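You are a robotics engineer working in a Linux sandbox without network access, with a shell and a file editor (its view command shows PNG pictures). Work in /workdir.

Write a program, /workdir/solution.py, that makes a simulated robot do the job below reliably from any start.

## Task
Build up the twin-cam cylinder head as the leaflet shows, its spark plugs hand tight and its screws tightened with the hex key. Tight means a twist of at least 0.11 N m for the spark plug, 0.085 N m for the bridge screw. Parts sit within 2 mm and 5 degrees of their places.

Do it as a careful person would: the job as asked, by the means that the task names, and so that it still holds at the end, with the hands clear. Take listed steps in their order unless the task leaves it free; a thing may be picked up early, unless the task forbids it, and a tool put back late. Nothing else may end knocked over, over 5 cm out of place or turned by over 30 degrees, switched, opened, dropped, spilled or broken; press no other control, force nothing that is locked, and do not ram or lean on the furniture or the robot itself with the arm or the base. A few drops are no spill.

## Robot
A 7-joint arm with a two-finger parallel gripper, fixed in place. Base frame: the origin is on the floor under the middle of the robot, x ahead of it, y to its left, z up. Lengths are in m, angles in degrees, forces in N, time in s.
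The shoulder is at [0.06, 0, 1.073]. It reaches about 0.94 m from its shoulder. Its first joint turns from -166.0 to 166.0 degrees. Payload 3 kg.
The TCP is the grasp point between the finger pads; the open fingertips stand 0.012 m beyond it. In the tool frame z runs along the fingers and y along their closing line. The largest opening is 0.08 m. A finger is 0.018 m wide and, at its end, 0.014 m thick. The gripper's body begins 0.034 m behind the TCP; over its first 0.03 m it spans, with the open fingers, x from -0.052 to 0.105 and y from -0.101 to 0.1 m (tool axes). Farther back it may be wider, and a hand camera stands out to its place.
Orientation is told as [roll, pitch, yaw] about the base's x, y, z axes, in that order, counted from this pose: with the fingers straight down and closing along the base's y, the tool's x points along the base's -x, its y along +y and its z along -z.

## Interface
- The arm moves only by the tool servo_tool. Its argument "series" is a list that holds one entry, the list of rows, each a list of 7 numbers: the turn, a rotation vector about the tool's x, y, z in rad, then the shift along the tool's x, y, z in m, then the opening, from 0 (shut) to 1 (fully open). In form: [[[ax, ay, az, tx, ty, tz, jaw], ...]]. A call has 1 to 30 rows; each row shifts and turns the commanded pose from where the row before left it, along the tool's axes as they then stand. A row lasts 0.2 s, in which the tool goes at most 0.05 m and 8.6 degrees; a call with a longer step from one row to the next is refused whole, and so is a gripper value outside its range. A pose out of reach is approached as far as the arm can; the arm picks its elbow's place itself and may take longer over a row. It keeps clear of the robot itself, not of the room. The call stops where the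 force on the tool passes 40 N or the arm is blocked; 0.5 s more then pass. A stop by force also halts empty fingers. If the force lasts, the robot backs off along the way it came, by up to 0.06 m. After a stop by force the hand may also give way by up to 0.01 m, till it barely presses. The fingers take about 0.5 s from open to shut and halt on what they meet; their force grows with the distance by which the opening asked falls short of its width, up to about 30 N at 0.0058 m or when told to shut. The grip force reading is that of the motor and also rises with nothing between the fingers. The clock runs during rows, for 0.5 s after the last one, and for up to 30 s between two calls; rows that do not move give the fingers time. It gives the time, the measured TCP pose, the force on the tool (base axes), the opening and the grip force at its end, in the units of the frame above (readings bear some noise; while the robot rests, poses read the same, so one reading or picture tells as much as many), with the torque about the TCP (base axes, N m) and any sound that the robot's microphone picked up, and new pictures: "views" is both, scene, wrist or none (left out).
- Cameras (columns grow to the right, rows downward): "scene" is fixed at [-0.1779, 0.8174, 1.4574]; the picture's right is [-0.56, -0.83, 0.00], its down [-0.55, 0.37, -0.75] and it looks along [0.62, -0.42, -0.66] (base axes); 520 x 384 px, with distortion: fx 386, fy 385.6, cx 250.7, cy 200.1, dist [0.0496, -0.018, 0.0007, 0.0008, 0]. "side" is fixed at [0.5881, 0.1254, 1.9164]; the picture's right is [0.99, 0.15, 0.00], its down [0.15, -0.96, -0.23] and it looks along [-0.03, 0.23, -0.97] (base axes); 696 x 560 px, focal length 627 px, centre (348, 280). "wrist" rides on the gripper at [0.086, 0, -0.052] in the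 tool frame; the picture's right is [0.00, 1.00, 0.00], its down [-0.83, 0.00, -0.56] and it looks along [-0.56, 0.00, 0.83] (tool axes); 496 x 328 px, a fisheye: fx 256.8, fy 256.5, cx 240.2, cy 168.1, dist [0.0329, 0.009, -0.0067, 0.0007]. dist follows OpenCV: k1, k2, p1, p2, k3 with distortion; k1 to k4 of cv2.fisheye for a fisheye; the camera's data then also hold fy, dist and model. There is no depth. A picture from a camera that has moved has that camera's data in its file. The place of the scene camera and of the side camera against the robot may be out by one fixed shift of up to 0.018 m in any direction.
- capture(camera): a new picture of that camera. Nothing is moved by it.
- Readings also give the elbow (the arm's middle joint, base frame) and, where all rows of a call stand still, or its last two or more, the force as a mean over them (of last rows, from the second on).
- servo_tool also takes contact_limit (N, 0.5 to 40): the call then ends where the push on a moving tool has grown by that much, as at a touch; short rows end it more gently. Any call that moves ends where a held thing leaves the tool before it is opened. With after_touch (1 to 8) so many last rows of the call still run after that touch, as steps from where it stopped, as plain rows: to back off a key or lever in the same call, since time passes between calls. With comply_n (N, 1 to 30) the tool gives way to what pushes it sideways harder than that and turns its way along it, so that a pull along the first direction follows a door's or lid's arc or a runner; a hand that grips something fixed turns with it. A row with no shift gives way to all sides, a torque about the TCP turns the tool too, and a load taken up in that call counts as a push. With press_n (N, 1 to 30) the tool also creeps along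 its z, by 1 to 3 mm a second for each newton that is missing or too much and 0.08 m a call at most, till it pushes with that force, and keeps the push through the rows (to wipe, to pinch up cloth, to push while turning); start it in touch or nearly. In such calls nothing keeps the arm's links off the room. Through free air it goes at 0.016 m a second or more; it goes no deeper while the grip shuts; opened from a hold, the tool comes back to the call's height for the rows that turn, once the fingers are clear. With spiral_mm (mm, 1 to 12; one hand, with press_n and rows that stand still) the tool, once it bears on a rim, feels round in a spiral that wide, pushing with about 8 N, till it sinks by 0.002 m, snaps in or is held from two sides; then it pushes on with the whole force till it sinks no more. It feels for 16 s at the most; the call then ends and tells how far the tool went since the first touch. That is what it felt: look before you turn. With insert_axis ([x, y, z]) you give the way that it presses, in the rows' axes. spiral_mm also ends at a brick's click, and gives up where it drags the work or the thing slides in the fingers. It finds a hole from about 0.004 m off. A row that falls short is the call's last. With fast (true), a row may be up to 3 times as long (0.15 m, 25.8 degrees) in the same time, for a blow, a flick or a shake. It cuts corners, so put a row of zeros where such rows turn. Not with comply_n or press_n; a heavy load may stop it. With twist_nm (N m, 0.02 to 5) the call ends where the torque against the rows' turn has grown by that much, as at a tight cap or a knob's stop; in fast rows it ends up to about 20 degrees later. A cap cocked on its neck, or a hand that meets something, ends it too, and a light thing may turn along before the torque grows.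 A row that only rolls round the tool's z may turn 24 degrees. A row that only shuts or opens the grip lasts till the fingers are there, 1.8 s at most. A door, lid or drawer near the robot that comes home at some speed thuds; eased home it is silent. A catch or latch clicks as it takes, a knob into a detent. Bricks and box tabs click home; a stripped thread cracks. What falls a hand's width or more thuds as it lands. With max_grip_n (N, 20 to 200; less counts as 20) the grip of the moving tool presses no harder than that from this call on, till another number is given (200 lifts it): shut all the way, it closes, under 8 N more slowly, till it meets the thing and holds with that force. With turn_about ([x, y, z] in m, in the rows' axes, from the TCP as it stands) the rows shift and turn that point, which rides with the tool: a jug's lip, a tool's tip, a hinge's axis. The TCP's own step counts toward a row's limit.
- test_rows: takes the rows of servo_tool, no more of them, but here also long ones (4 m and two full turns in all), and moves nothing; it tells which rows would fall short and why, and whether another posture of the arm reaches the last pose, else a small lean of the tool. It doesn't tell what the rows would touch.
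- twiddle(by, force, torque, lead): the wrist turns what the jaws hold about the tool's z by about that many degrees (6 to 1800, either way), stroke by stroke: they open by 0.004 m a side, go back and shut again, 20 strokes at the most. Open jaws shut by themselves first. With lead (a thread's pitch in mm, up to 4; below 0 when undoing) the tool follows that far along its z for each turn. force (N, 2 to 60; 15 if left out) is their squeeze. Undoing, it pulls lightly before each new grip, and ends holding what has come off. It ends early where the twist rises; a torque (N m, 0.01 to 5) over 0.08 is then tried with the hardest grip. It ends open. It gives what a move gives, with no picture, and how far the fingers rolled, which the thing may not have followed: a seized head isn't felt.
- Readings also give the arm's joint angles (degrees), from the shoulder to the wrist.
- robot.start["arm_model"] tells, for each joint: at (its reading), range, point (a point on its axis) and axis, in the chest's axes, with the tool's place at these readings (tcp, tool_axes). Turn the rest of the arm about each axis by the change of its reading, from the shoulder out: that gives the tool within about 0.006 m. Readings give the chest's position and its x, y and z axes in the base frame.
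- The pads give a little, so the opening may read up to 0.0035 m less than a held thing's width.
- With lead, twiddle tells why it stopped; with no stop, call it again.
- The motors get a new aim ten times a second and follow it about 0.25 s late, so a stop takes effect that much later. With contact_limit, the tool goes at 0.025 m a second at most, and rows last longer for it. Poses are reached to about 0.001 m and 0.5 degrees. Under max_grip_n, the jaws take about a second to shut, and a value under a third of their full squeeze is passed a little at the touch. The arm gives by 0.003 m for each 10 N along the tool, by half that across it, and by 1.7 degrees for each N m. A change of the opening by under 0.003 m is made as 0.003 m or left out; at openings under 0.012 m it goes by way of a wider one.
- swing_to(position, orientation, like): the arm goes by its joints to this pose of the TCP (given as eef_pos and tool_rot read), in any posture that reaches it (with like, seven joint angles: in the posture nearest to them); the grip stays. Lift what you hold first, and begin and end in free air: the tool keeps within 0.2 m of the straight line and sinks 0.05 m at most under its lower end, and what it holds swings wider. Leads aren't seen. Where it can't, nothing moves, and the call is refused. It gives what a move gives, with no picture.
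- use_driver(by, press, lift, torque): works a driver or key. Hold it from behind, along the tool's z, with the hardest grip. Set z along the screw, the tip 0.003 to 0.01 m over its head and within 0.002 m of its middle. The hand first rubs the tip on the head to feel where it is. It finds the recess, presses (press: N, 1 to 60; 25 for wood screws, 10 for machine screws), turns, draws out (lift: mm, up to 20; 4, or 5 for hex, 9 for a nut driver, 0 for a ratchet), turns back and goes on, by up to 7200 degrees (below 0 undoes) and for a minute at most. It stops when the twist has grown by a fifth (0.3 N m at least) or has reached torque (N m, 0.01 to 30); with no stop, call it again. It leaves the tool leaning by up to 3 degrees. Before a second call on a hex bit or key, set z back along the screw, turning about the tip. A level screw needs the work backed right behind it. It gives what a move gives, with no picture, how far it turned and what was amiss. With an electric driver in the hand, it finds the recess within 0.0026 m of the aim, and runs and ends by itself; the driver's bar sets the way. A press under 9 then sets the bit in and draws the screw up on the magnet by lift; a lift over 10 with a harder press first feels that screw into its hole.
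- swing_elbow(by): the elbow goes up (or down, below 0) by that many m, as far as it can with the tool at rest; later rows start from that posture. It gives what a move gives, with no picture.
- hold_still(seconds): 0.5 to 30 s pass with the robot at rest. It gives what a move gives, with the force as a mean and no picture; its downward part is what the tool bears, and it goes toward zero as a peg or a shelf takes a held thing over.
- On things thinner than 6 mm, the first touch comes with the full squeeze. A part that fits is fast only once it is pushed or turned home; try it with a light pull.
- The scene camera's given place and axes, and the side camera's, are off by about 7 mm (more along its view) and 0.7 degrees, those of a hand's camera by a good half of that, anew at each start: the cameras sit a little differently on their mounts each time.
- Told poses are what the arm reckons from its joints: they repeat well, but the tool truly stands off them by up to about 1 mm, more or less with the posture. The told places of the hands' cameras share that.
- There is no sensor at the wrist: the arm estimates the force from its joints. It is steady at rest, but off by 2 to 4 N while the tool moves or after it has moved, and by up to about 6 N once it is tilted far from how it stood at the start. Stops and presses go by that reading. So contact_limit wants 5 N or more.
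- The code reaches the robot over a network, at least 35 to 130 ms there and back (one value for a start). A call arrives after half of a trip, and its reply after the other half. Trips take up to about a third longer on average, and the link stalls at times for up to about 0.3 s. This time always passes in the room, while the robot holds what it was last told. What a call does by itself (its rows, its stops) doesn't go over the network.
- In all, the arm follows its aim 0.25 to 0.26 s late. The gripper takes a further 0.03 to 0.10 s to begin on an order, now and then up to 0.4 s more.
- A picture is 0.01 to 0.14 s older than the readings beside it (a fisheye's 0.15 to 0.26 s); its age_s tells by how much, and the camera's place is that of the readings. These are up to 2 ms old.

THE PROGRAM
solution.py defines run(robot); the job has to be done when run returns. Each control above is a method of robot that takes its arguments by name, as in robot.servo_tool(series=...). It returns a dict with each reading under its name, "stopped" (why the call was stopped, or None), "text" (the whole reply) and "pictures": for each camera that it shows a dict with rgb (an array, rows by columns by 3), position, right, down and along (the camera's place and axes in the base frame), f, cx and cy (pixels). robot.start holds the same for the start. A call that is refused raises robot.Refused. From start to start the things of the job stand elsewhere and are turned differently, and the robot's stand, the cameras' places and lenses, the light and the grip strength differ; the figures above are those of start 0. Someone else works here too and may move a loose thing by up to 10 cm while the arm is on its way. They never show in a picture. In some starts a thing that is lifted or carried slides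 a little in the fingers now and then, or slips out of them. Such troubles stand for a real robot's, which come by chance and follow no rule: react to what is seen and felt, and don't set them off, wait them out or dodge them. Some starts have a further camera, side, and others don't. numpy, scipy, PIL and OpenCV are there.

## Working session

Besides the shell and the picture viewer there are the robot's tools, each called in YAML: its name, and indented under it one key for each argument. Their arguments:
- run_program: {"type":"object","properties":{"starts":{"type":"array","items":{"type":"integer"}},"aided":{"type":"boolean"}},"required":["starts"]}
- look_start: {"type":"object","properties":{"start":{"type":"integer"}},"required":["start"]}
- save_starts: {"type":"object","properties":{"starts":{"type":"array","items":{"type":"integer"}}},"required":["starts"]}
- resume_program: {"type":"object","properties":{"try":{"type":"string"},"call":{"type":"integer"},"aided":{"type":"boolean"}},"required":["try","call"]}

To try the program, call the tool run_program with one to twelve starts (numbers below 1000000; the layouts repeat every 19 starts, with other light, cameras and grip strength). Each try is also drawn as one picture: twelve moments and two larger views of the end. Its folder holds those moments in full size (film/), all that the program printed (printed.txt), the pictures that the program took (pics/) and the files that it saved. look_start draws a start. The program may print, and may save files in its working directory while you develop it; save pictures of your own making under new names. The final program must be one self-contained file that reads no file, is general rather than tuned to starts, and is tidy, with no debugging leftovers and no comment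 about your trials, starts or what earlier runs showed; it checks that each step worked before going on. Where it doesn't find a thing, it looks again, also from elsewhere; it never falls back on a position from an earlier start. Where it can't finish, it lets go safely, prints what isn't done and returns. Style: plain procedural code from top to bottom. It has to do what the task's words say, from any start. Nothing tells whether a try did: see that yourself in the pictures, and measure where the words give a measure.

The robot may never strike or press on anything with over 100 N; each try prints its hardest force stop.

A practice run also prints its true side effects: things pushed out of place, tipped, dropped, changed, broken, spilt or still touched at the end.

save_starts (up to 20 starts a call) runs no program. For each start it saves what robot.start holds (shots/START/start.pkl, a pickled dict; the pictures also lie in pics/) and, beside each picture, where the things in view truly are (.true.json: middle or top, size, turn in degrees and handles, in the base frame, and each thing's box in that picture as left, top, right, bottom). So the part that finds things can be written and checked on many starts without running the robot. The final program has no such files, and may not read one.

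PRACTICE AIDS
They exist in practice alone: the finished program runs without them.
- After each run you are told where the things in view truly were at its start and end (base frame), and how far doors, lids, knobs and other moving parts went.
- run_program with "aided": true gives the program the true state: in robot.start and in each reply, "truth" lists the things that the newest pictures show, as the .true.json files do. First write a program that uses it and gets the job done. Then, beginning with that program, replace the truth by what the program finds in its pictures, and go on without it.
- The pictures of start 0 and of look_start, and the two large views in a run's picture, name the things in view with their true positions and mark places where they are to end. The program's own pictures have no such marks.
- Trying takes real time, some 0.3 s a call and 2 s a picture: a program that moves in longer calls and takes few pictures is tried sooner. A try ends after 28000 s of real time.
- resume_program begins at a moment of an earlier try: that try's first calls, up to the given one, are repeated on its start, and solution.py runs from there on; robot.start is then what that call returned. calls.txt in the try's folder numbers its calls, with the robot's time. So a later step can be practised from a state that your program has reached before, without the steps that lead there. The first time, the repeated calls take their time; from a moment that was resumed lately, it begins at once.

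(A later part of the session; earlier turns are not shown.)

```bash
cd /workdir; ls; ls src dev; wc -l src/*.py; cat src/10_geometry.py src/20_arm.py
```

```text
dev
pics
runs
shots
solution.py
src
start0
dev:
Z.pkl
base.py
data.py
debug.py
det
det.py
e1.py
e10.py
e11.py
e12.py
e13.py
e14.py
e15.py
e2.py
e3.py
e4.py
e5.py
e6.py
e7.py
e8.py
e9.py
fing.py
lib.py
m1.py
meas.py
mk.py
mont.py
motion0.py
ortho.py
pl.py
pv.py
room0.pkl
room2.pkl
room4.pkl
room8.pkl
show.py
t1.py
t10.py
t11.py
t12.py
t13.py
t14.py
t15.py
t2.py
t3.py
t4.py
t5.py
t6.py
t7.py
t8.py
t9.py
tri.py
truth.py
v0.py
v1.py

src:
10_geometry.py
20_arm.py
30_edges.py
35_shapes.py
40_head.py
45_find_head.py
50_survey.py
60_plan.py
  150 src/10_geometry.py
  137 src/20_arm.py
   90 src/30_edges.py
  126 src/35_shapes.py
  129 src/40_head.py
   39 src/45_find_head.py
  211 src/50_survey.py
  168 src/60_plan.py
 1050 total
"""Builds up the twin-cam cylinder head: plugs, tappets, camshafts, bridges, screws.

Lengths are in m and angles in degrees; a pose is a 4 x 4 matrix in the base frame.
"""
import cv2
import numpy as np
from scipy.ndimage import gaussian_filter1d, map_coordinates
from scipy.optimize import least_squares
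from scipy.spatial import ConvexHull
from scipy.spatial.transform import Rotation

X, Y, Z = np.eye(3)
SHOULDER = np.array([0.06, 0.0, 1.073])

arm = {}        # the robot, its newest readings and its kinematics
room = {}       # the camera's mount, the head's pose, the bench's height
things = []     # what has been found: kind, pose, and whether it is fitted


class Trouble(Exception):
    """A step did not work out."""


# ---------------------------------------------------------------- poses

def unit(v):
    v = np.asarray(v, float)
    return v / (np.linalg.norm(v, axis=-1, keepdims=True) + 1e-12)


def frame(rotation=np.eye(3), place=(0, 0, 0)):
    pose = np.eye(4)
    pose[:3, :3], pose[:3, 3] = rotation, place
    return pose


def shift(*place):
    return frame(place=np.ravel(place))


def turn(axis, degrees):
    return frame(Rotation.from_rotvec(unit(axis) * np.radians(degrees)).as_matrix())


def nudge(x):
    """The pose of a shift x[:3] and a rotation vector x[3:6] (rad)."""
    return frame(Rotation.from_rotvec(x[3:6]).as_matrix(), x[:3])


def inverse(pose):
    return np.linalg.inv(pose)


def apply(pose, points):
    return np.asarray(points, float) @ pose[:3, :3].T + pose[:3, 3]


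def angle(a, b):
    return np.degrees(np.arccos(np.clip((unit(a) * unit(b)).sum(-1), -1, 1)))


def heading(v):
    return np.degrees(np.arctan2(v[1], v[0]))


def wrap(degrees):
    return (degrees + 180) % 360 - 180


def azimuth(place):
    return heading(place - SHOULDER)


def radius(place):
    return np.linalg.norm((place - SHOULDER)[..., :2], axis=-1)


def apart(a, b):
    """How far two poses differ: m and degrees."""
    d = inverse(a) @ b
    return np.linalg.norm(d[:3, 3]), np.degrees(Rotation.from_matrix(d[:3, :3]).magnitude())


def swing(a, b):
    """The shortest turn that takes direction a to direction b."""
    across = np.cross(a, b)
    return turn(across if np.linalg.norm(across) > 1e-9 else X, angle(a, b))


DOWN = turn(Y, 180)     # the tool with its fingers straight down


def posture(place, spin, lean=0.0):
    """A tool pose: spun from the radial direction, its fingers leaning outward."""
    return shift(place) @ turn(Z, azimuth(place)) @ turn(Y, -lean) @ turn(Z, spin) @ DOWN


# ---------------------------------------------------------------- cameras

def camera(picture):
    axes = np.array([picture['right'], picture['down'], picture['along']], float).T
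    return dict(rgb=picture['rgb'].astype(np.float32),
                pose=frame(Rotation.from_matrix(axes).as_matrix(), picture['position']),
                focal=np.array([picture['f'], picture.get('fy', picture['f'])]),
                centre=np.array([picture['cx'], picture['cy']]),
                dist=np.array(picture.get('dist', np.zeros(5)), float),
                fisheye=picture.get('model') == 'fisheye')


def project(cam, points):
    q = apply(inverse(cam['pose']), points)
    k, r = cam['dist'], np.hypot(q[..., 0], q[..., 1]) + 1e-12
    if cam['fisheye']:
        t = np.minimum(np.arctan2(r, q[..., 2]), 1.45)
        bent = t * (1 + k[0] * t ** 2 + k[1] * t ** 4 + k[2] * t ** 6 + k[3] * t ** 8)
    else:
        t = np.minimum(r / np.maximum(q[..., 2], 1e-6), 1.5)
        bent = t * (1 + k[0] * t ** 2 + k[1] * t ** 4)
    return cam['centre'] + cam['focal'] * q[..., :2] * (bent / r)[..., None]


def rays(cam, pixels):
    u = (np.asarray(pixels, float) - cam['centre']) / cam['focal']
    k, bent = cam['dist'], np.linalg.norm(u, axis=-1) + 1e-12
    t = bent
    for _ in range(8):
        higher = k[2] * t ** 6 + k[3] * t ** 8 if cam['fisheye'] else 0
        t = bent / (1 + k[0] * t ** 2 + k[1] * t ** 4 + higher)
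    t = t if cam['fisheye'] else np.arctan(t)
    local = np.concatenate([u * (np.sin(t) / bent)[..., None], np.cos(t)[..., None]], -1)
    return local @ cam['pose'][:3, :3].T


def on_level(cam, pixels, z):
    way, eye = rays(cam, pixels), cam['pose'][:3, 3]
    return eye + way * ((z - eye[2]) / np.minimum(way[..., 2], -1e-3))[..., None]


def sample(image, pixels):
    """The image's values at these pixels; zero outside it."""
    flat = pixels.reshape(-1, pixels.shape[-2], 2).astype(np.float32)
    values = cv2.remap(image, flat[..., 0], flat[..., 1], cv2.INTER_LINEAR)
    return values.reshape(pixels.shape[:-1] + image.shape[2:])


def grid(half_x, half_y, step):
    x, y = np.meshgrid(np.arange(-half_x, half_x + step / 2, step), np.arange(-half_y, half_y + step / 2, step))
    return np.stack([x, y, 0 * x], -1)


# ---------------------------------------------------------------- the arm

def call(name, **arguments):
    """Use one of the robot's controls and keep its readings."""
    reply = getattr(arm['robot'], name)(**arguments)
    take_readings(reply)
    return reply


def take_readings(reply):
    if 'eef_pos' in reply:
        rotation = Rotation.from_euler('xyz', reply['tool_rot'], degrees=True).as_matrix()
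        arm.update(pose=frame(rotation, reply['eef_pos']) @ DOWN, opening=reply['opening'],
                   force=np.array(reply['wrist_force']), joints=np.array(reply['joint angles']))


def chain(joints):
    """Tool poses, joint axes and joint points for rows of joint angles."""
    model = arm['model']
    rotation, offset = np.tile(np.eye(3), (len(joints), 1, 1)), np.tile(arm['chest'], (len(joints), 1))
    axes, points = [], []
    for j in range(7):
        axes.append(rotation @ unit(model['axis'][j]))
        points.append(rotation @ np.array(model['point'][j]) + offset)
        step = Rotation.from_rotvec(axes[j] * np.radians(joints[:, j:j + 1] - model['at'][j])).as_matrix()
        rotation = step @ rotation
        offset = np.einsum('nij,nj->ni', step, offset - points[j]) + points[j]
    poses = np.tile(np.eye(4), (len(joints), 1, 1))
    poses[:, :3, :3] = rotation @ Rotation.from_matrix(np.array(model['tool_axes']).T).as_matrix()
    poses[:, :3, 3] = rotation @ np.array(model['tcp']) + offset
    return poses, np.stack(axes, 1), np.stack(points, 1)


def spin_of(pose):
    """The tool's turn about its own axis, counted from the radial direction, within the last joint's range."""
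    upright = swing(pose[:3, 2], -Z) @ pose
    return wrap(heading(-upright[:3, 0]) - azimuth(pose[:3, 3]) - 45) + 45


def solve_joints(poses, seeds=None):
    """Joint angles, elbow up, for each tool pose, and whether the pose is reached well inside the joints' ranges."""
    poses = np.array(poses)
    low, high = np.array(arm['model']['range']).T + [[7], [-7]]
    high[3], low[3] = 168, 29
    easy = np.array([[azimuth(p[:3, 3]), 30, 0, 105, 0, 50, -spin_of(p)] for p in poses])
    joints = np.clip(easy if seeds is None else seeds, low, high)
    for n in range(45):
        now, axes, points = chain(joints)
        miss = np.concatenate([poses[:, :3, 3] - now[:, :3, 3], 0.2 * Rotation.from_matrix(
            poses[:, :3, :3] @ now[:, :3, :3].transpose(0, 2, 1)).as_rotvec()], 1)
        slope = np.concatenate([np.cross(axes, now[:, None, :3, 3] - points), 0.2 * axes], 2).transpose(0, 2, 1)
        pull = np.radians(easy - joints) * np.array([0.1, 0, 0.3, 0, 0.05, 0, 0]) * (n < 25 and seeds is None)
        free = np.ones_like(joints)
        for _ in range(2):
            used = slope * free[:, None]
            rest = miss - np.einsum('nij,nj->ni', used, pull)
            gain = np.linalg.solve(used @ used.transpose(0, 2, 1) + 2e-4 * np.eye(6), rest[..., None])
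            step = np.degrees((used.transpose(0, 2, 1) @ gain)[..., 0] + pull * free)
            free = free * ~(((joints <= low) & (step < 0)) | ((joints >= high) & (step > 0)))
        step *= np.minimum(1, 15 / (np.abs(step).max(1, keepdims=True) + 1e-9))
        joints = np.clip(joints + step, low, high)
    return joints, np.linalg.norm(miss, axis=1) < 0.0004


def rows_along(poses, step=0.04, start=None):
    """Rows that take the tool through these poses in straight lines."""
    rows, here = [], arm['pose'] if start is None else start
    for goal in poses:
        spin = Rotation.from_matrix(here[:3, :3].T @ goal[:3, :3]).as_rotvec()
        way = goal[:3, 3] - here[:3, 3]
        n = int(max(1, np.ceil(np.linalg.norm(way) / step), np.ceil(np.degrees(np.linalg.norm(spin)) / 8)))
        for i in range(n):
            axes = here[:3, :3] @ Rotation.from_rotvec(spin * i / n).as_matrix()
            rows.append([*map(float, spin / n), *map(float, axes.T @ way / n), arm['jaw']])
        here = goal
    return rows


def still(n=1):
    return [[0.0] * 6 + [arm['jaw']] for _ in range(n)]


def send(rows, **options):
    for i in range(0, len(rows), 30):
        reply = call('servo_tool', series=[rows[i:i + 30]], **options)
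        if reply['stopped']:
            break
    return reply


def move(*poses, step=0.04):
    """Go through free air in straight lines."""
    for way in (poses, poses[-1:]):
        reply = send(rows_along(way, step))
        off, askew = apart(arm['pose'], poses[-1])
        if reply['stopped'] or off > 0.03:
            break
        if off < 0.004 and askew < 2:
            return
    raise Trouble('the arm did not get there: %s' % reply['stopped'])


def settle(goal, tolerance=0.0004):
    """Come to a pose exactly. The arm ignores very short steps, so it comes in anew from a little above."""
    for _ in range(4):
        off, askew = apart(arm['pose'], goal)
        if off < tolerance and askew < 0.3:
            return
        above = shift(0, 0, 0.004) @ goal
        wide = [above @ turn((1, 1, 1), 1.5)] if askew >= 0.3 else []
        if send(rows_along(wide + [above, goal]) + still())['stopped']:
            raise Trouble('the arm met something')


def set_jaws(opening, **options):
    arm['jaw'] = float(np.clip(opening / 0.08, 0, 1))
    return send(still(3), **options)


def touch(goal, limit=6, step=0.002):
    """Go slowly toward a pose; tells whether something was met on the way."""
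    return bool(send(rows_along([goal], step), contact_limit=limit)['stopped'])


def route(start, goal, level):
    """Poses that lead from above start to above goal, at this height or higher, along the arm's own easy way."""
    ends = solve_joints([shift(0, 0, max(0, level - pose[2, 3])) @ pose for pose in (start, goal)])[0]
    fine = chain(np.linspace(ends[0], ends[1], 200))[0]
    fine[:, 2, 3] = np.maximum(fine[:, 2, 3], level)
    poses = [shift(0, 0, max(0, level - start[2, 3])) @ start]
    for pose in fine:
        off, askew = apart(poses[-1], pose)
        if off > 0.034 or askew > 6.3:
            poses.append(pose)
    return poses + [shift(0, 0, max(0, level - goal[2, 3])) @ goal]
```

```bash
cd /workdir; cat src/30_edges.py src/35_shapes.py
```

```text
# ---------------------------------------------------------------- fitting outlines to pictures
# A mark is a row of nine numbers: a point of an outline, the outline's direction there, and the
# change of colour that is to be expected from its left side to its right side.

LIGHTER = np.full(3, 3 ** -0.5)
WARMER = unit([1, 0.2, -1.2])


def line_marks(a, b, change, n):
    a, b = np.array(a, float), np.array(b, float)
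    points = a + ((np.arange(n) + 0.5) / n)[:, None] * (b - a)
    return np.hstack([points, np.tile(unit(b - a), (n, 1)), np.tile(change, (n, 1))])


def ring_marks(centre, r, change, n):
    """Marks round a level circle; the change is from inside to outside."""
    a = np.linspace(0, 2 * np.pi, n, endpoint=False)
    out = np.stack([np.cos(a), np.sin(a), 0 * a], 1)
    return np.hstack([centre + r * out, np.cross(Z, out), np.tile(change, (n, 1))])


def rectangle_marks(centre, half_x, half_y, change, step):
    """Marks round a level rectangle; the change is from inside to outside."""
    corners = centre + np.array([[-1, -1, 0], [1, -1, 0], [1, 1, 0], [-1, 1, 0]]) * [half_x, half_y, 0]
    return np.vstack([line_marks(a, b, change, max(3, int(np.linalg.norm(b - a) / step)))
                      for a, b in zip(corners, np.roll(corners, -1, 0))])


def find_edges(cam, marks, pose, reach):
    """Look across each mark for its edge. Gives the pixels found, their normals, which marks show, and which were found."""
    at = project(cam, apply(pose, marks[:, :3]))
    along = unit(project(cam, apply(pose, marks[:, :3] + 1e-4 * marks[:, 3:6])) - at)
    across = np.stack([-along[:, 1], along[:, 0]], 1)
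    steps = np.arange(-reach - 2, reach + 2.01, 0.25)
    profile = sample(cam['rgb'], at[:, None] + steps[None, :, None] * across[:, None])
    slope = 4 * gaussian_filter1d((profile * marks[:, None, 6:]).sum(2), 2.5, axis=1, order=1)[:, 7:-7]
    steps, every = steps[7:-7], np.arange(len(at))
    peaks = (slope[:, 1:-1] >= slope[:, :-2]) & (slope[:, 1:-1] >= slope[:, 2:])
    best = (slope[:, 1:-1] * peaks * np.exp(-0.5 * (steps[1:-1] / reach) ** 2)).argmax(1) + 1
    before, top, after = slope[every, best - 1], slope[every, best], slope[every, best + 1]
    offset = steps[best] + 0.125 * np.clip((before - after) / np.minimum(before - 2 * top + after, -1e-6), -2, 2)
    shows = sample(cam['clear'], at[None])[0] > 0.99
    return at + offset[:, None] * across, across, shows, shows & peaks[every, best - 1] & (top > 4)


def fit_pose(cams, outline, pose, slack, reaches=(6, 4, 2.5, 2), axes=None):
    """Move a pose so that the outline lies on edges in the pictures.

    outline(eye) gives the marks as seen from a point in the thing's own frame. slack tells how far the
    pose may be out: three shifts (m) and three turns (degrees) along the axes, about their origin.
    Gives the pose, and the share of the marks in view that lie on an edge.
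    """
    axes = shift(pose[:3, 3]) if axes is None else axes
    scale = np.concatenate([slack[:3], np.radians(slack[3:])])
    local, x, share = inverse(axes) @ pose, np.zeros(6), 0.0
    for reach in reaches:
        seen, shown = [], 0
        for cam in cams:
            marks = outline(apply(inverse(pose), cam['pose'][:3, 3]))
            pixels, across, shows, found = find_edges(cam, marks, pose, reach)
            seen.append((cam, marks[found, :3], pixels[found], across[found]))
            shown += shows.sum()

        def misses(x):
            moved = axes @ nudge(x * scale) @ local
            return np.concatenate([((project(c, apply(moved, p)) - q) * n).sum(1) for c, p, q, n in seen])

        if len(misses(x)) < 8:
            return pose, 0.0
        for _ in range(5):
            miss = misses(x)
            slope = np.stack([(misses(x + 1e-3 * e) - miss) / 1e-3 for e in np.eye(6)], 1)
            weighted = slope.T / (1 + (miss / (0.25 * reach)) ** 2)
            x = x - np.linalg.solve(weighted @ slope + np.eye(6), weighted @ miss + x)
        pose = axes @ nudge(x * scale) @ local
        share = (np.abs(misses(x)) < 0.9).sum() / max(shown, 1)
    return pose, share


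def best_shift(cam, marks, pose, reach):
    """The shift in pixels that brings the marks onto the strongest edges."""
    at = project(cam, apply(pose, marks[:, :3]))
    along = unit(project(cam, apply(pose, marks[:, :3] + 1e-4 * marks[:, 3:6])) - at)
    across = 2 * np.stack([-along[:, 1], along[:, 0]], 1)
    soft = cv2.GaussianBlur(cam['rgb'], (0, 0), 1.2)
    shifts = grid(reach, reach, 1)[..., :2].reshape(-1, 1, 2)
    change = ((sample(soft, at + across + shifts) - sample(soft, at - across + shifts)) * marks[:, 6:]).sum(2)
    return shifts[(np.clip(change, -50, 50) * sample(cam['clear'], at + shifts)).sum(1).argmax(), 0]


# ---------------------------------------------------------------- the shapes of things
# A shape is a list of convex solids, given in mm in the thing's own frame.

WOOD, BLACK, STEEL, WHITE, BLUE, RED, BROWN, GREEN, FLOOR, MIRROR = range(10)
COLOURS = np.array([[62, 46, 25], [8, 8, 8], [45, 45, 45], [90, 88, 82], [12, 28, 62], [62, 12, 12], [42, 26, 15], [12, 32, 16], [35, 25, 22], [30, 24, 15]])


def solid(corners, colour):
    """A convex solid: its corners, its planes, and points along its edges with the two normals that meet there."""
    corners = np.array(corners, float) / 1000
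    hull = ConvexHull(corners)
    edges = []
    for face, neighbours in enumerate(hull.neighbors):
        for k, other in enumerate(neighbours):
            first, second = hull.equations[[face, other], :3]
            if other > face and first @ second < 0.9999:
                a, b = corners[np.delete(hull.simplices[face], k)]
                n = int(np.clip(np.linalg.norm(b - a) / 0.002, 1, 30))
                edges += [[*(a + (i + 0.5) / n * (b - a)), *unit(b - a), *first, *second] for i in range(n)]
    return dict(corners=corners, planes=np.unique(hull.equations.round(6), axis=0), edges=np.array(edges), colour=colour)


def box(low, high, colour):
    return solid([(x, y, z) for x in (low[0], high[0]) for y in (low[1], high[1]) for z in (low[2], high[2])], colour)


def circle(r, sides=20):
    a = np.linspace(0, 2 * np.pi, sides, endpoint=False)
    return r * np.stack([np.cos(a), np.sin(a)], 1)


def post(low, high, r, colour, at=(0, 0), top_r=None):
    """A cylinder or cone along z."""
    return solid([(*(p + at), z) for z, size in ((low, r), (high, top_r or r)) for p in circle(size)], colour)


def bar(low, high, section, colour):
    """A prism along x."""
    return solid([(x, *p) for x in (low, high) for p in section], colour)


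def lobe(middle, toward):
    nose = 15 * np.array([np.sin(np.radians(toward)), np.cos(np.radians(toward))])
    return bar(middle - 6.2, middle + 6.2, [*circle(12), *(circle(5, 12) + nose)], STEEL)


def camshaft(colour, hub, timing):
    return ([bar(-78, -8.3, circle(8.8), BLACK), bar(-8.3, 8.3, circle(9), colour), bar(8.3, 78, circle(8.8), BLACK),
             bar(78, 99.3, circle(11), STEEL), bar(-101, -78, circle(11), STEEL), bar(-106.5, -100, circle(14), STEEL),
             bar(-112, -106.5, circle(25.5), BLACK), bar(-112 - hub, -112, circle(20), colour)]
            + [lobe(x, timing * np.sign(x)) for x in (-59.5, -24.5, 24.5, 59.5)])


def tappet(r):
    return [post(0, 23.9, r, MIRROR), post(23.9, 24, r, STEEL)]


OCTAGON = np.array([(y * a, z * b) for y, z in ((8.2, 6), (4.6, 9.7)) for a in (-1, 1) for b in (-1, 1)])
SHAPES = {
    'plug': [post(0, 12.8, 6.6, BLACK), post(12.8, 21.7, 8.9, STEEL), post(21.7, 32.6, 10.3, STEEL),
             post(32.6, 67.7, 6, WHITE), post(67.7, 75.8, 2.5, STEEL)],
    'large tappet': tappet(15),
    'small tappet': tappet(13) + [post(23, 24.1, 9.75, BLACK)],
    'inlet cam': camshaft(BLUE, 14, -44),
    'exhaust cam': camshaft(RED, 1.5, 44),
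    'bridge': [box((-9, -72, 0), (9, 72, 17.9), MIRROR), box((-9, -72, 17.9), (9, 72, 18), STEEL)]
              + [post(17, 18.1, r, BLACK, (0, y)) for y, r in ((-64, 2.9), (-19, 3.5), (19, 3.5), (64, 2.9))],
    'screw': [post(0, 24.8, 2.75, BLACK), post(24.8, 30.6, 4.8, BLACK)],
    'key': [solid([(x * a, *(p * size)) for x, size in ((33.2, 1), (36.7, 0.6)) for a in (-1, 1) for p in OCTAGON], RED),
            post(-24.5, -9, 4.5, RED, top_r=8), post(-102, -24.5, 2.6, BLACK)],
    'stand': [box((-35, -35, 0), (35, 35, 40), BROWN)],
    'block': [box((-115, -30, 0), (115, 30, 20), BROWN)]
             + [post(19, 20.1, r, BLACK, (x, 0)) for x, r in ((-95, 3.2), (-65, 3.2), (-35, 3.2), (-5, 3.2), (40, 7), (90, 7))],
    'rack': [box((-100, -70, 0), (100, 70, 8), BROWN)]
            + [bar(x - 6.5, x + 6.5, [(y, 0), (y, 20.5), (y + 15 * a, 35.5), (y + 18 * a, 34), (y + 18 * a, 0)], BROWN)
               for x in (-88, 88) for y in (-40, 40) for a in (-1, 1)],
    'leaflet': [bar(-210, 210, [(2, 0), (0, 3), (166, 249), (168, 246)], WHITE)],
    'head': [box((-121, -96, -82), (121, 96, -73), GREEN), box((-94, -67, -73), (94, 67, -16), STEEL), box((-97.5, -72, -16), (97.5, 72, 0), STEEL)]
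            + [part for a in (-1, 1) for b in (-1, 1) for part in (
                post(-73, -66, 6.5, STEEL, (109 * a, 84 * b)), post(22, 31, 3.5, STEEL, (88 * a, 19 * b)),
                box((79 * a, 0, 0), (97.5 * a, 72 * b, 22.5), STEEL), box((8 * a, 66 * b, -59), (76 * a, 77 * b, -21), STEEL),
                box((11 * a, 77 * b, -43), (17 * a, 88 * b, -37), STEEL), box((67 * a, 77 * b, -43), (73 * a, 88 * b, -37), STEEL))],
}


def corners_of(kind):
    return np.vstack([part['corners'] for part in SHAPES[kind]])


def size_of(kind):
    return np.ptp(corners_of(kind), axis=0).max()


def middle_of(kind, pose):
    return apply(pose, (corners_of(kind).min(0) + corners_of(kind).max(0)) / 2)


def cast(shape, origins, ways):
    """For each ray, how far it goes till it meets the shape (infinity if it does not), and the colour there."""
    far = np.full(np.broadcast(origins, ways).shape[:-1], np.inf)
    colour = np.full(far.shape, WOOD)
    for part in shape:
        normals, offsets = part['planes'][:, :3], part['planes'][:, 3]
        facing = ways @ normals.T + 1e-12
        meets = -(origins @ normals.T + offsets) / facing
        entry = np.where(facing < 0, meets, -np.inf).max(-1)
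        nearer = (entry < np.where(facing > 0, meets, np.inf).min(-1)) & (entry < far) & (entry > 0)
        far[nearer], colour[nearer] = entry[nearer], part['colour']
    return far, colour


def outline_of(shape, eye):
    """Marks along the edges at which the shape's colour changes, as seen from a point in its frame."""
    edges = np.vstack([part['edges'] for part in shape])
    sight = edges[:, :3] - eye
    first, second = (edges[:, 6:9] * sight).sum(1), (edges[:, 9:] * sight).sum(1)
    sharp = (edges[:, 6:9] * edges[:, 9:]).sum(1) < 0.8
    keep = (first * second < 0) | (sharp & (first < 0))
    edges, sight = edges[keep], sight[keep]
    side = 0.0004 * unit(np.cross(sight, edges[:, 3:6]))
    far, colour = cast(shape, eye, unit(np.stack([sight, sight - side, sight + side])))
    faint = (colour[1] == colour[2]) | np.isin(colour[1:], (WOOD, MIRROR)).all(0)
    keep = (far[0] > np.linalg.norm(sight, axis=1) - 0.0005) & ~faint
    return np.hstack([edges[:, :6], unit(COLOURS[colour[2]] - COLOURS[colour[1]])])[keep]
```

```bash
cd /workdir; cat src/40_head.py src/45_find_head.py
```

```text
# ---------------------------------------------------------------- the head and the hand's camera
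# The head's frame: the origin is in the middle of its deck, x runs along the camshafts, away from
# their gears, and y toward the inlet side.

DECK = 0.082            # the deck's height over the bench
WALL = 0.0225           # the height of the bearing walls, and of the camshafts' axes, over the deck
WALL_X, CAM_Y, SCREW_Y, DOWEL_Y, PLUG_X = 0.088, 0.043, 0.064, 0.019, 0.042
BORE_X = (-0.0595, -0.0245, 0.0245, 0.0595)


def head_marks():
    marks = [ring_marks(np.array([x, side * CAM_Y, -0.0007]), r, LIGHTER, 24)
             for x in BORE_X for side, r in ((1, 0.0154), (-1, 0.0134))]
    for side in (-1, 1):
        marks.append(ring_marks(np.array([side * PLUG_X, 0, -0.0007]), 0.0072, LIGHTER, 24))
        marks.append(rectangle_marks(np.array([0, side * 0.0625, 0]), 0.0065, 0.0052,
                                     unit([1, 0.4, 0] if side > 0 else [0, 0.7, 0.7]), 0.002))
        marks += [ring_marks(np.array([side * WALL_X, y, WALL - 0.0003]), 0.003, LIGHTER, 12) for y in (-SCREW_Y, SCREW_Y)]
    return np.vstack(marks)


def pad_marks(opening):
    """Where the dark pads meet the white fingers, in the tool's frame."""
    marks = []
    for side in (-1, 1):
        y = side * (opening / 2 + PAD[0])
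        marks.append(line_marks((0.009, y, -0.004), (0.009, y, 0.007), side * LIGHTER, 10))
        y = side * (opening / 2 + PAD[1])
        marks.append(line_marks((-0.007, y, PAD[2]), (0.008, y, PAD[2]), side * LIGHTER, 10))
        y = side * opening / 2
        marks.append(line_marks((0.009, y + side * 0.001, PAD[3]), (0.009, y + side * 0.008, PAD[3]), -side * LIGHTER, 6))
    return np.vstack(marks)


PAD = [0.0092, 0.0085, -0.0058, 0.0091]


def mount_camera(cam):
    """Put a picture of the hand's camera in its true place, and mask out the hand."""
    cam['tool'] = cam['told'] @ inverse(room['told mount'])
    cam['pose'] = cam['tool'] @ room['mount']
    clear = np.zeros(cam['rgb'].shape[:2], np.uint8)
    clear[4:-4, 4:-4] = 1
    half = cam['opening'] / 2
    for side in (-1, 1):
        for lump in ([(-0.0005, -0.006), (-0.0005, 0.012), (0.015, 0.012), (0.016, -0.006)],
                     [(0.008, -0.006), (0.016, -0.006), (0.028, -0.022), (0.028, -0.04), (0, -0.04), (0.008, -0.02)]):
            points = [(x, side * (half + y), z) for y, z in lump for x in (-0.0095, 0.0095)]
            cv2.fillConvexPoly(clear, cv2.convexHull(project(cam, apply(cam['tool'], points)).astype(np.int32)), 0)
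    rim = [(-0.02, y, -0.033) for y in np.linspace(-0.11, 0.11, 23)] + [(0.03, y, -0.033) for y in (0.11, 0, -0.11)]
    cv2.fillPoly(clear, [project(cam, apply(cam['tool'], rim)).astype(np.int32)], 0)
    cam['clear'] = cv2.erode(clear, np.ones((3, 3), np.uint8)).astype(np.float32)
    return cam


def look():
    """A picture from the hand's camera, with the arm at rest."""
    cam = camera(send(still(2), views='wrist')['pictures']['wrist'])
    cam.update(told=cam['pose'], opening=arm['opening'], reading=arm['pose'])
    return mount_camera(cam)


def spot_green_plate(cam):
    """Where a picture shows the head's green base plate, or None."""
    r, g, b = cv2.GaussianBlur(cam['rgb'], (0, 0), 0.8).transpose(2, 0, 1)
    pixels = np.argwhere((g > 1.25 * r) & (g > 1.1 * b) & (g > 20))[:, ::-1]
    points = on_level(cam, pixels, room['bench'] + 0.005)
    points = points[(radius(points) < 1.0) & (radius(points) > 0.25), :2]
    if len(points) < 60:
        return None
    points = points[np.linalg.norm(points - np.median(points, 0), axis=1) < 0.25]
    return np.array([*cv2.minEnclosingCircle(points.astype(np.float32))[0], room['bench'] + DECK]) if len(points) > 50 else None


def match_deck(cam, guess):
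    """The head's rough pose from the pattern of its bores, and how well that pattern matches."""
    patch = grid(0.074, 0.07, 0.002)
    pattern = np.ones(patch.shape[:2], np.float32)
    for x, y, r, shade in ([(x, CAM_Y, 0.0155, 0.5) for x in BORE_X] + [(x, -CAM_Y, 0.0135, 0.5) for x in BORE_X]
                           + [(x, 0, 0.007, 0.1) for x in (-PLUG_X, PLUG_X)]):
        pattern[np.linalg.norm(patch - [x, y, 0], axis=2) < r] = shade
    pattern, grey, best = cv2.GaussianBlur(pattern, (0, 0), 1), cam['rgb'].min(2), (0, None)
    for yaw in range(0, 180, 2):
        area = apply(shift(guess) @ turn(Z, yaw), grid(0.2, 0.2, 0.002))
        match = cv2.matchTemplate(sample(grey, project(cam, area)), pattern, cv2.TM_CCOEFF_NORMED)
        row, column = np.unravel_index(match.argmax(), match.shape)
        if match[row, column] > best[0]:
            best = match[row, column], shift(area[row + len(patch) // 2, column + len(patch[0]) // 2]) @ turn(Z, yaw)
    if best[1] is None:
        return best
    label = grid(0.006, 0.006, 0.002)
    inlet, exhaust = (sample(cam['rgb'], project(cam, apply(best[1], label + [0, y, 0]))).mean((0, 1)) for y in (0.0625, -0.0625))
    return best[0], best[1] @ turn(Z, 0 if (exhaust - inlet) @ WARMER > 0 else 180)


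def calibrate(cams):
    """Find the camera's true mount and the head's pose together, from the bores and the finger pads in all pictures."""
    marks = head_marks()
    mounts = np.array([inverse(cam['reading']) @ cam['told'] for cam in cams])
    room['told mount'] = frame(Rotation.from_matrix(mounts[:, :3, :3]).mean().as_matrix(), mounts[:, :3, 3].mean(0))
    for first in (True, False, False):
        seen, shares = [], []
        for cam in map(mount_camera, cams):
            pads, whole = pad_marks(cam['opening']), dict(cam, clear=np.ones_like(cam['clear']))
            for view, outline, pose, slack in ((cam, marks, room['head'], (0.01, 0.01, 0.01, 1, 1, 2)),
                                               (whole, pads, cam['tool'], (0.008, 0.008, 0.008, 0.1, 0.1, 0.5))):
                if first:
                    middle = apply(pose, outline[:, :3].mean(0))
                    way = rays(view, project(view, middle) + best_shift(view, outline, pose, 32))
                    eye = cam['pose'][:3, 3]
                    pose = shift(eye + way * np.linalg.norm(middle - eye) - middle) @ pose
                pose, share = fit_pose([view], lambda eye: outline, pose, slack, (9, 6, 4, 2.5, 2) if first else (3, 2))
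                pixels, across, _, found = find_edges(view, outline, pose, 2)
                if share > 0.4:
                    seen.append((cam, outline is pads, outline[found, :3], pixels[found], across[found]))
                shares.append(share)

        def misses(x):
            mount, head = room['mount'] @ nudge(x), room['head'] @ nudge([*x[6:9], 0, 0, x[9]])
            parts = [((project(dict(cam, pose=cam['tool'] @ mount), apply(cam['tool'] if on_hand else head, points)) - pixels)
                      * across).sum(1) * (1.5 if on_hand else 1) for cam, on_hand, points, pixels, across in seen]
            return np.concatenate(parts + [x * 50])

        x = least_squares(misses, np.zeros(10), loss='soft_l1', f_scale=0.7, x_scale=0.001).x
        room['mount'], room['head'] = room['mount'] @ nudge(x), room['head'] @ nudge([*x[6:9], 0, 0, x[9]])
    room['bench'] = room['head'][2, 3] - DECK
    return np.median(shares) > 0.5 and np.median(np.abs(misses(np.zeros(10)))) < 0.8


def viewpoint(target, distance, spin=0.0, lean=0.0):
    """The tool pose at which the hand's camera looks at a point from this distance."""
    pose = posture(target, spin, lean)
    return shift(-pose[:3, :3] @ apply(room['mount'], distance * Z)) @ pose


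def travel(goal, height=0.21):
    """Go up, over everything on the bench, and down to a pose."""
    move(*route(arm['pose'], goal, room['bench'] + height), goal)


def start_up(robot):
    start = robot.start
    arm.update(robot=robot, model=start['arm_model'], chest=np.array(start['chest position']), jaw=1.0, load=None)
    take_readings(start)
    room['bench'] = 0.74
    room['told mount'] = room['mount'] = inverse(arm['pose']) @ camera(start['pictures']['wrist'])['pose']


def find_head():
    guess = spot_green_plate(camera(arm['robot'].start['pictures']['scene']))
    travel(viewpoint(guess, 0.32, 0, -10))
    cams = [look()]
    score, room['head'] = match_deck(cams[0], guess)
    middle = room['head'][:3, 3]
    for spin in (-100, -30, 45, 120, 195):
        travel(posture(middle + 0.1 * Z, spin)) if spin == -100 else move(posture(middle + 0.1 * Z, spin))
        cams.append(look())
    move(posture(middle + 0.1 * Z, 90))
    for leans in ((25, 15), (-25, -15, -5)):
        views = [viewpoint(middle, 0.2, 0, lean) for lean in leans]
        move(views[solve_joints(views)[1].argmax()])
        cams.append(look())
    good = calibrate(cams)
    learn_wood(cams)
    things.append(dict(kind='head', pose=room['head'], fitted=True))
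    return good
```

```bash
cd /workdir; cat src/50_survey.py
```

```text
# ---------------------------------------------------------------- finding things on the bench

def lying(height, pitch):
    return shift(0, 0, height) @ turn(Y, pitch)


# For each kind, in the order of the search: how many there are, and the ways in which it rests on the bench.
STOCK = {
    'leaflet': (1, [shift(0, 0, 0)]),
    'key': (1, [shift(0, 0, 0.112)]),
    'inlet cam': (1, [shift(0, 0, 0.036), lying(0.018, 4)]),
    'exhaust cam': (1, [shift(0, 0, 0.036), lying(0.018, 4)]),
    'bridge': (2, [shift(0, 0, 0)]),
    'plug': (2, [lying(0.010, 90) @ shift(0, 0, -0.038)]),
    'large tappet': (4, [shift(0, 0, 0)]),
    'small tappet': (4, [shift(0, 0, 0)]),
    'screw': (4, [lying(0.0043, 84) @ shift(0, 0, -0.0155)]),
    'block': (1, [shift(0, 0, 0)]),
    'rack': (1, [shift(0, 0, 0)]),
}
CAMS = 'inlet cam', 'exhaust cam'
TAPPETS = 'large tappet', 'small tappet'
ROUND = TAPPETS + ('plug', 'screw')


def hues(rgb):
    """Redness, blueness and brightness, on a log scale."""
    level = np.log(rgb + 2)
    return level[..., 0] - level[..., 1], level[..., 2] - level[..., 1], level.mean(-1)


def learn_wood(cams):
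    spots = apply(room['head'], grid(0.5, 0.15, 0.005) - [0, 0.04, DECK])
    red, blue, _ = hues(np.vstack([sample(cam['rgb'], project(cam, spots))[sample(cam['clear'], project(cam, spots)) > 0.99] for cam in cams]))
    yellowish = (blue < -0.2) & (red > 0.05) & (red < 0.5)
    room['wood'] = np.percentile(red[yellowish], 40), np.median(blue[yellowish])


def sort_colours(cam):
    """One layer for each colour, told against the bench's wood; all are zero where the picture does not count."""
    red, blue, light = hues(cv2.GaussianBlur(cam['rgb'], (0, 0), 0.6))
    red, blue = red - room['wood'][0], blue - room['wood'][1]
    wooden = np.hypot(red, blue) < 0.06
    light = light - (np.clip(np.median(light[wooden]), 4.3, 5.0) if wooden.sum() > 2000 else 4.7)
    grey, lit = blue - red > 0.28, light > -1.3
    label = np.select([red > 0.5, lit & (blue > 0.65), lit & (red < -0.38) & (blue < 0.28), (light < -1.05) | (grey & (light < -0.55)),
                       grey, blue > 0.15, red > 0.07], [RED, BLUE, GREEN, BLACK, STEEL, FLOOR, BROWN], WOOD)
    cam['colours'] = np.eye(len(COLOURS), dtype=np.float32)[label] * cam['clear'][..., None]


def blank_out(cams, thing):
    """Take a thing that is known out of the pictures' colour layers. Bases, on which others may lie, stay."""
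    for cam in cams:
        cover = np.zeros(cam['clear'].shape, np.uint8)
        for part in SHAPES[thing['kind']]:
            points = apply(thing['pose'], np.vstack([part['corners'], part['edges'][:, :3]]))
            points = points[angle(points - cam['pose'][:3, 3], cam['pose'][:3, 2]) < 80]
            if len(points) and (part['colour'] not in (BROWN, GREEN) or thing['kind'] == 'stand'):
                cv2.fillConvexPoly(cover, cv2.convexHull(project(cam, points).round().astype(np.int32)), 1)
        cam['colours'][cv2.dilate(cover, np.ones((3, 3), np.uint8)) > 0] = 0


def colour_map(cams, spots):
    """The share of each colour at a grid of points, from the pictures that look most squarely down on them."""
    votes = np.zeros(spots.shape[:2] + (len(COLOURS),), np.float32)
    for cam in cams:
        square = np.clip(-unit(spots - cam['pose'][:3, 3])[..., 2], 0, 1)
        rows, columns = np.flatnonzero((square > 0.55).any(1)), np.flatnonzero((square > 0.55).any(0))
        if len(rows):
            part = np.s_[rows[0]:rows[-1] + 1, columns[0]:columns[-1] + 1]
            votes[part] += sample(cam['colours'], project(cam, spots[part])) * square[part][..., None] ** 12
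    return votes / (votes.sum(2, keepdims=True) + 0.002)


def top_view(kind, rest, step):
    """A resting thing from above, as weights for its colours and for the rim around it, and its mean height."""
    corners = apply(rest, corners_of(kind))
    half = step * np.ceil((np.linalg.norm(corners[:, :2], axis=1).max() + 0.007) / step)
    above = grid(half, half, step) + Z
    far, colour = cast(SHAPES[kind], apply(inverse(rest), above), -rest[2, :3])
    inside = np.isfinite(far)
    if kind == 'leaflet':
        inside &= above[..., 1] < 0.03
    colour[(colour == WHITE) | (colour == MIRROR)] = STEEL
    gap = step * cv2.distanceTransform(np.uint8(~inside), cv2.DIST_L2, 3)
    layers = {c: inside & (colour == c) for c in np.unique(colour[inside])}
    layers['rim'] = (gap > 0.0025) & (gap < 0.007) & ~np.isfinite(far)
    total = sum(layer.sum() ** 0.5 for layer in layers.values())
    return {c: np.float32(layer / layer.sum() ** 0.5 / total) for c, layer in layers.items()}, np.mean(1 - far[inside])


def likely_poses(cams, kind, zone):
    """Where the pictures look like a thing of this kind, as scores and poses, the best first."""
    found, step = [], 0.0015 if size_of(kind) < 0.1 else 0.003
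    for rest in STOCK[kind][1]:
        layers, height = top_view(kind, rest, step)
        spots = apply(zone['pose'], grid(*zone['half'], step) + height * Z)
        shares = colour_map(cams, spots)
        unknown = 1 - shares.sum(2)
        maps = {c: shares[..., c] for c in layers if c != 'rim'}
        maps['rim'] = shares[..., WOOD] + shares[..., GREEN] + (0 if BROWN in maps else shares[..., BROWN] + 0.5 * shares[..., FLOOR])
        size = len(layers['rim'])
        best, best_yaw = np.zeros(unknown.shape), np.zeros(unknown.shape)
        for yaw in {'leaflet': range(-20, 21, 2), 'large tappet': [0], 'small tappet': [0]}.get(kind, range(0, 360, 10 if size_of(kind) < 0.1 else 4)):
            turned = cv2.getRotationMatrix2D((size // 2, size // 2), -yaw, 1)
            score = sum(cv2.filter2D(maps[c] + 0.5 * unknown, -1, cv2.warpAffine(layer, turned, (size, size)))
                        for c, layer in layers.items())
            best_yaw[score > best] = yaw
            best = np.maximum(best, score)
        for _ in range(STOCK[kind][0] + 3):
            row, column = np.unravel_index(best.argmax(), best.shape)
            found.append((best[row, column], shift(spots[row, column] - height * Z) @ frame(zone['pose'][:3, :3]) @ turn(Z, best_yaw[row, column]) @ rest))
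            cv2.circle(best, (int(column), int(row)), 8, 0, -1)
    return sorted(found, key=lambda item: -item[0])


def best_views(cams, kind, pose, n=4):
    """The pictures that show a thing best, without what other things hide."""
    points = apply(pose, corners_of(kind)[::3])[None]
    views = [dict(cam, clear=cam['colours'].sum(2)) for cam in cams]
    worth = [sample(view['clear'], project(view, points)).mean() / np.linalg.norm(view['pose'][:3, 3] - pose[:3, 3]) ** 2 for view in views]
    return [views[i] for i in np.argsort(worth)[::-1][:n] if worth[i] > 0.35 * max(worth)]


def upright(kind, pose):
    """A round thing's pose, turned about its own axis so that its y axis is level."""
    if kind not in ROUND:
        return pose
    down = -pose[2, :3] if abs(pose[2, 2]) < 0.9 else pose[0, :3]
    return pose @ turn(Z, heading(down))


def refit(views, kind, pose, reaches=(6, 4, 2.5, 2)):
    """A resting thing's exact pose from its outline, and how well that outline fits."""
    rise, tilt = (0.003, 4) if kind in ('plug', 'screw') + CAMS else (0.0003, 0.1)
    pose, share = fit_pose(views, lambda eye: outline_of(SHAPES[kind], eye), pose, (0.005, 0.005, rise, tilt, tilt, 5), reaches,
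                           shift(middle_of(kind, pose)))
    return upright(kind, pose), share


def best_roll(views, kind, pose):
    """A camshaft's pose with its lobes turned as the pictures show them."""
    pose = refit(views, kind, pose)[0]
    lobes = SHAPES[kind][-4:]
    tries = [fit_pose(views, lambda eye: outline_of(lobes, eye), pose @ turn(X, roll), (1e-4, 1e-4, 1e-4, 8, 0.01, 0.01), (3, 2), pose)
             for roll in range(0, 360, 20)]
    return max(tries, key=lambda item: item[1])[0]


def of_kind(kind):
    return [thing for thing in things if thing['kind'] == kind]


def missing():
    return [kind for kind in STOCK if len(of_kind(kind)) < STOCK[kind][0]]


def add_thing(cams, kind, pose):
    things.append(dict(kind=kind, pose=pose, fitted=False))
    blank_out(cams, things[-1])


def search(cams, zone):
    """Look through pictures for all that is missing."""
    for cam in cams:
        sort_colours(cam)
    for thing in things:
        blank_out(cams, thing)
    for kind in missing():
        for score, pose in likely_poses(cams, kind, zone):
            if kind not in missing() or score < 0.62:
                break
            if any(np.linalg.norm(middle_of(kind, pose) - middle_of(kind, other['pose'])) < 0.01 for other in of_kind(kind)):
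                continue
            views = best_views(cams, kind, pose)
            if views:
                pose, share = refit(views, kind, best_roll(views, kind, pose) if kind in CAMS else pose)
                LOG.append((kind, score, share, len(views)))
                if share > 0.45:
                    add_thing(cams, kind, pose)
        if kind == 'key' and of_kind('key') and not of_kind('stand'):
            key = of_kind('key')[0]['pose']
            add_thing(cams, 'stand', shift(*key[:2, 3], room['bench']) @ turn(Z, heading(key[:3, 0])))
LOG = []


def overhead(target, height):
    """An easy tool pose whose camera looks down on a point, as squarely as it can."""
    ways = np.array([(spin, lean) for spin in (0, 180) for lean in (-34, -20, 0, 20, 34, 50)])
    views = [viewpoint(target, height, *way) for way in ways]
    joints, reached = solve_joints(views)
    slant = np.array([angle((view @ room['mount'])[:3, 2], -Z) for view in views])
    return views[np.argmin(slant / 15 + 6 * strain(joints) + abs(ways[:, 0] - spin_of(arm['pose'])) / 300 + 100 * ~reached)]


def survey(rows):
    """Pictures from above of the bench, along rows of (y, height, x's) in the head's frame."""
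    cams = []
    for y, height, xs in rows:
        for x in xs:
            spot = apply(room['head'], (x, y, -DECK))
            if radius(spot) < 0.98:
                spot -= unit((spot - SHOULDER) * [1, 1, 0]) * max(0, radius(spot) - 0.85)
                travel(overhead(spot, height), 0.17)
                cams.append(look())
    return cams


FIRST_ROWS = [(-0.17, 0.27, np.linspace(-0.51, 0.51, 7)), (-0.02, 0.35, (0.42, 0.25, -0.25, -0.42)), (0.12, 0.27, np.linspace(-0.51, 0.51, 7))]
```

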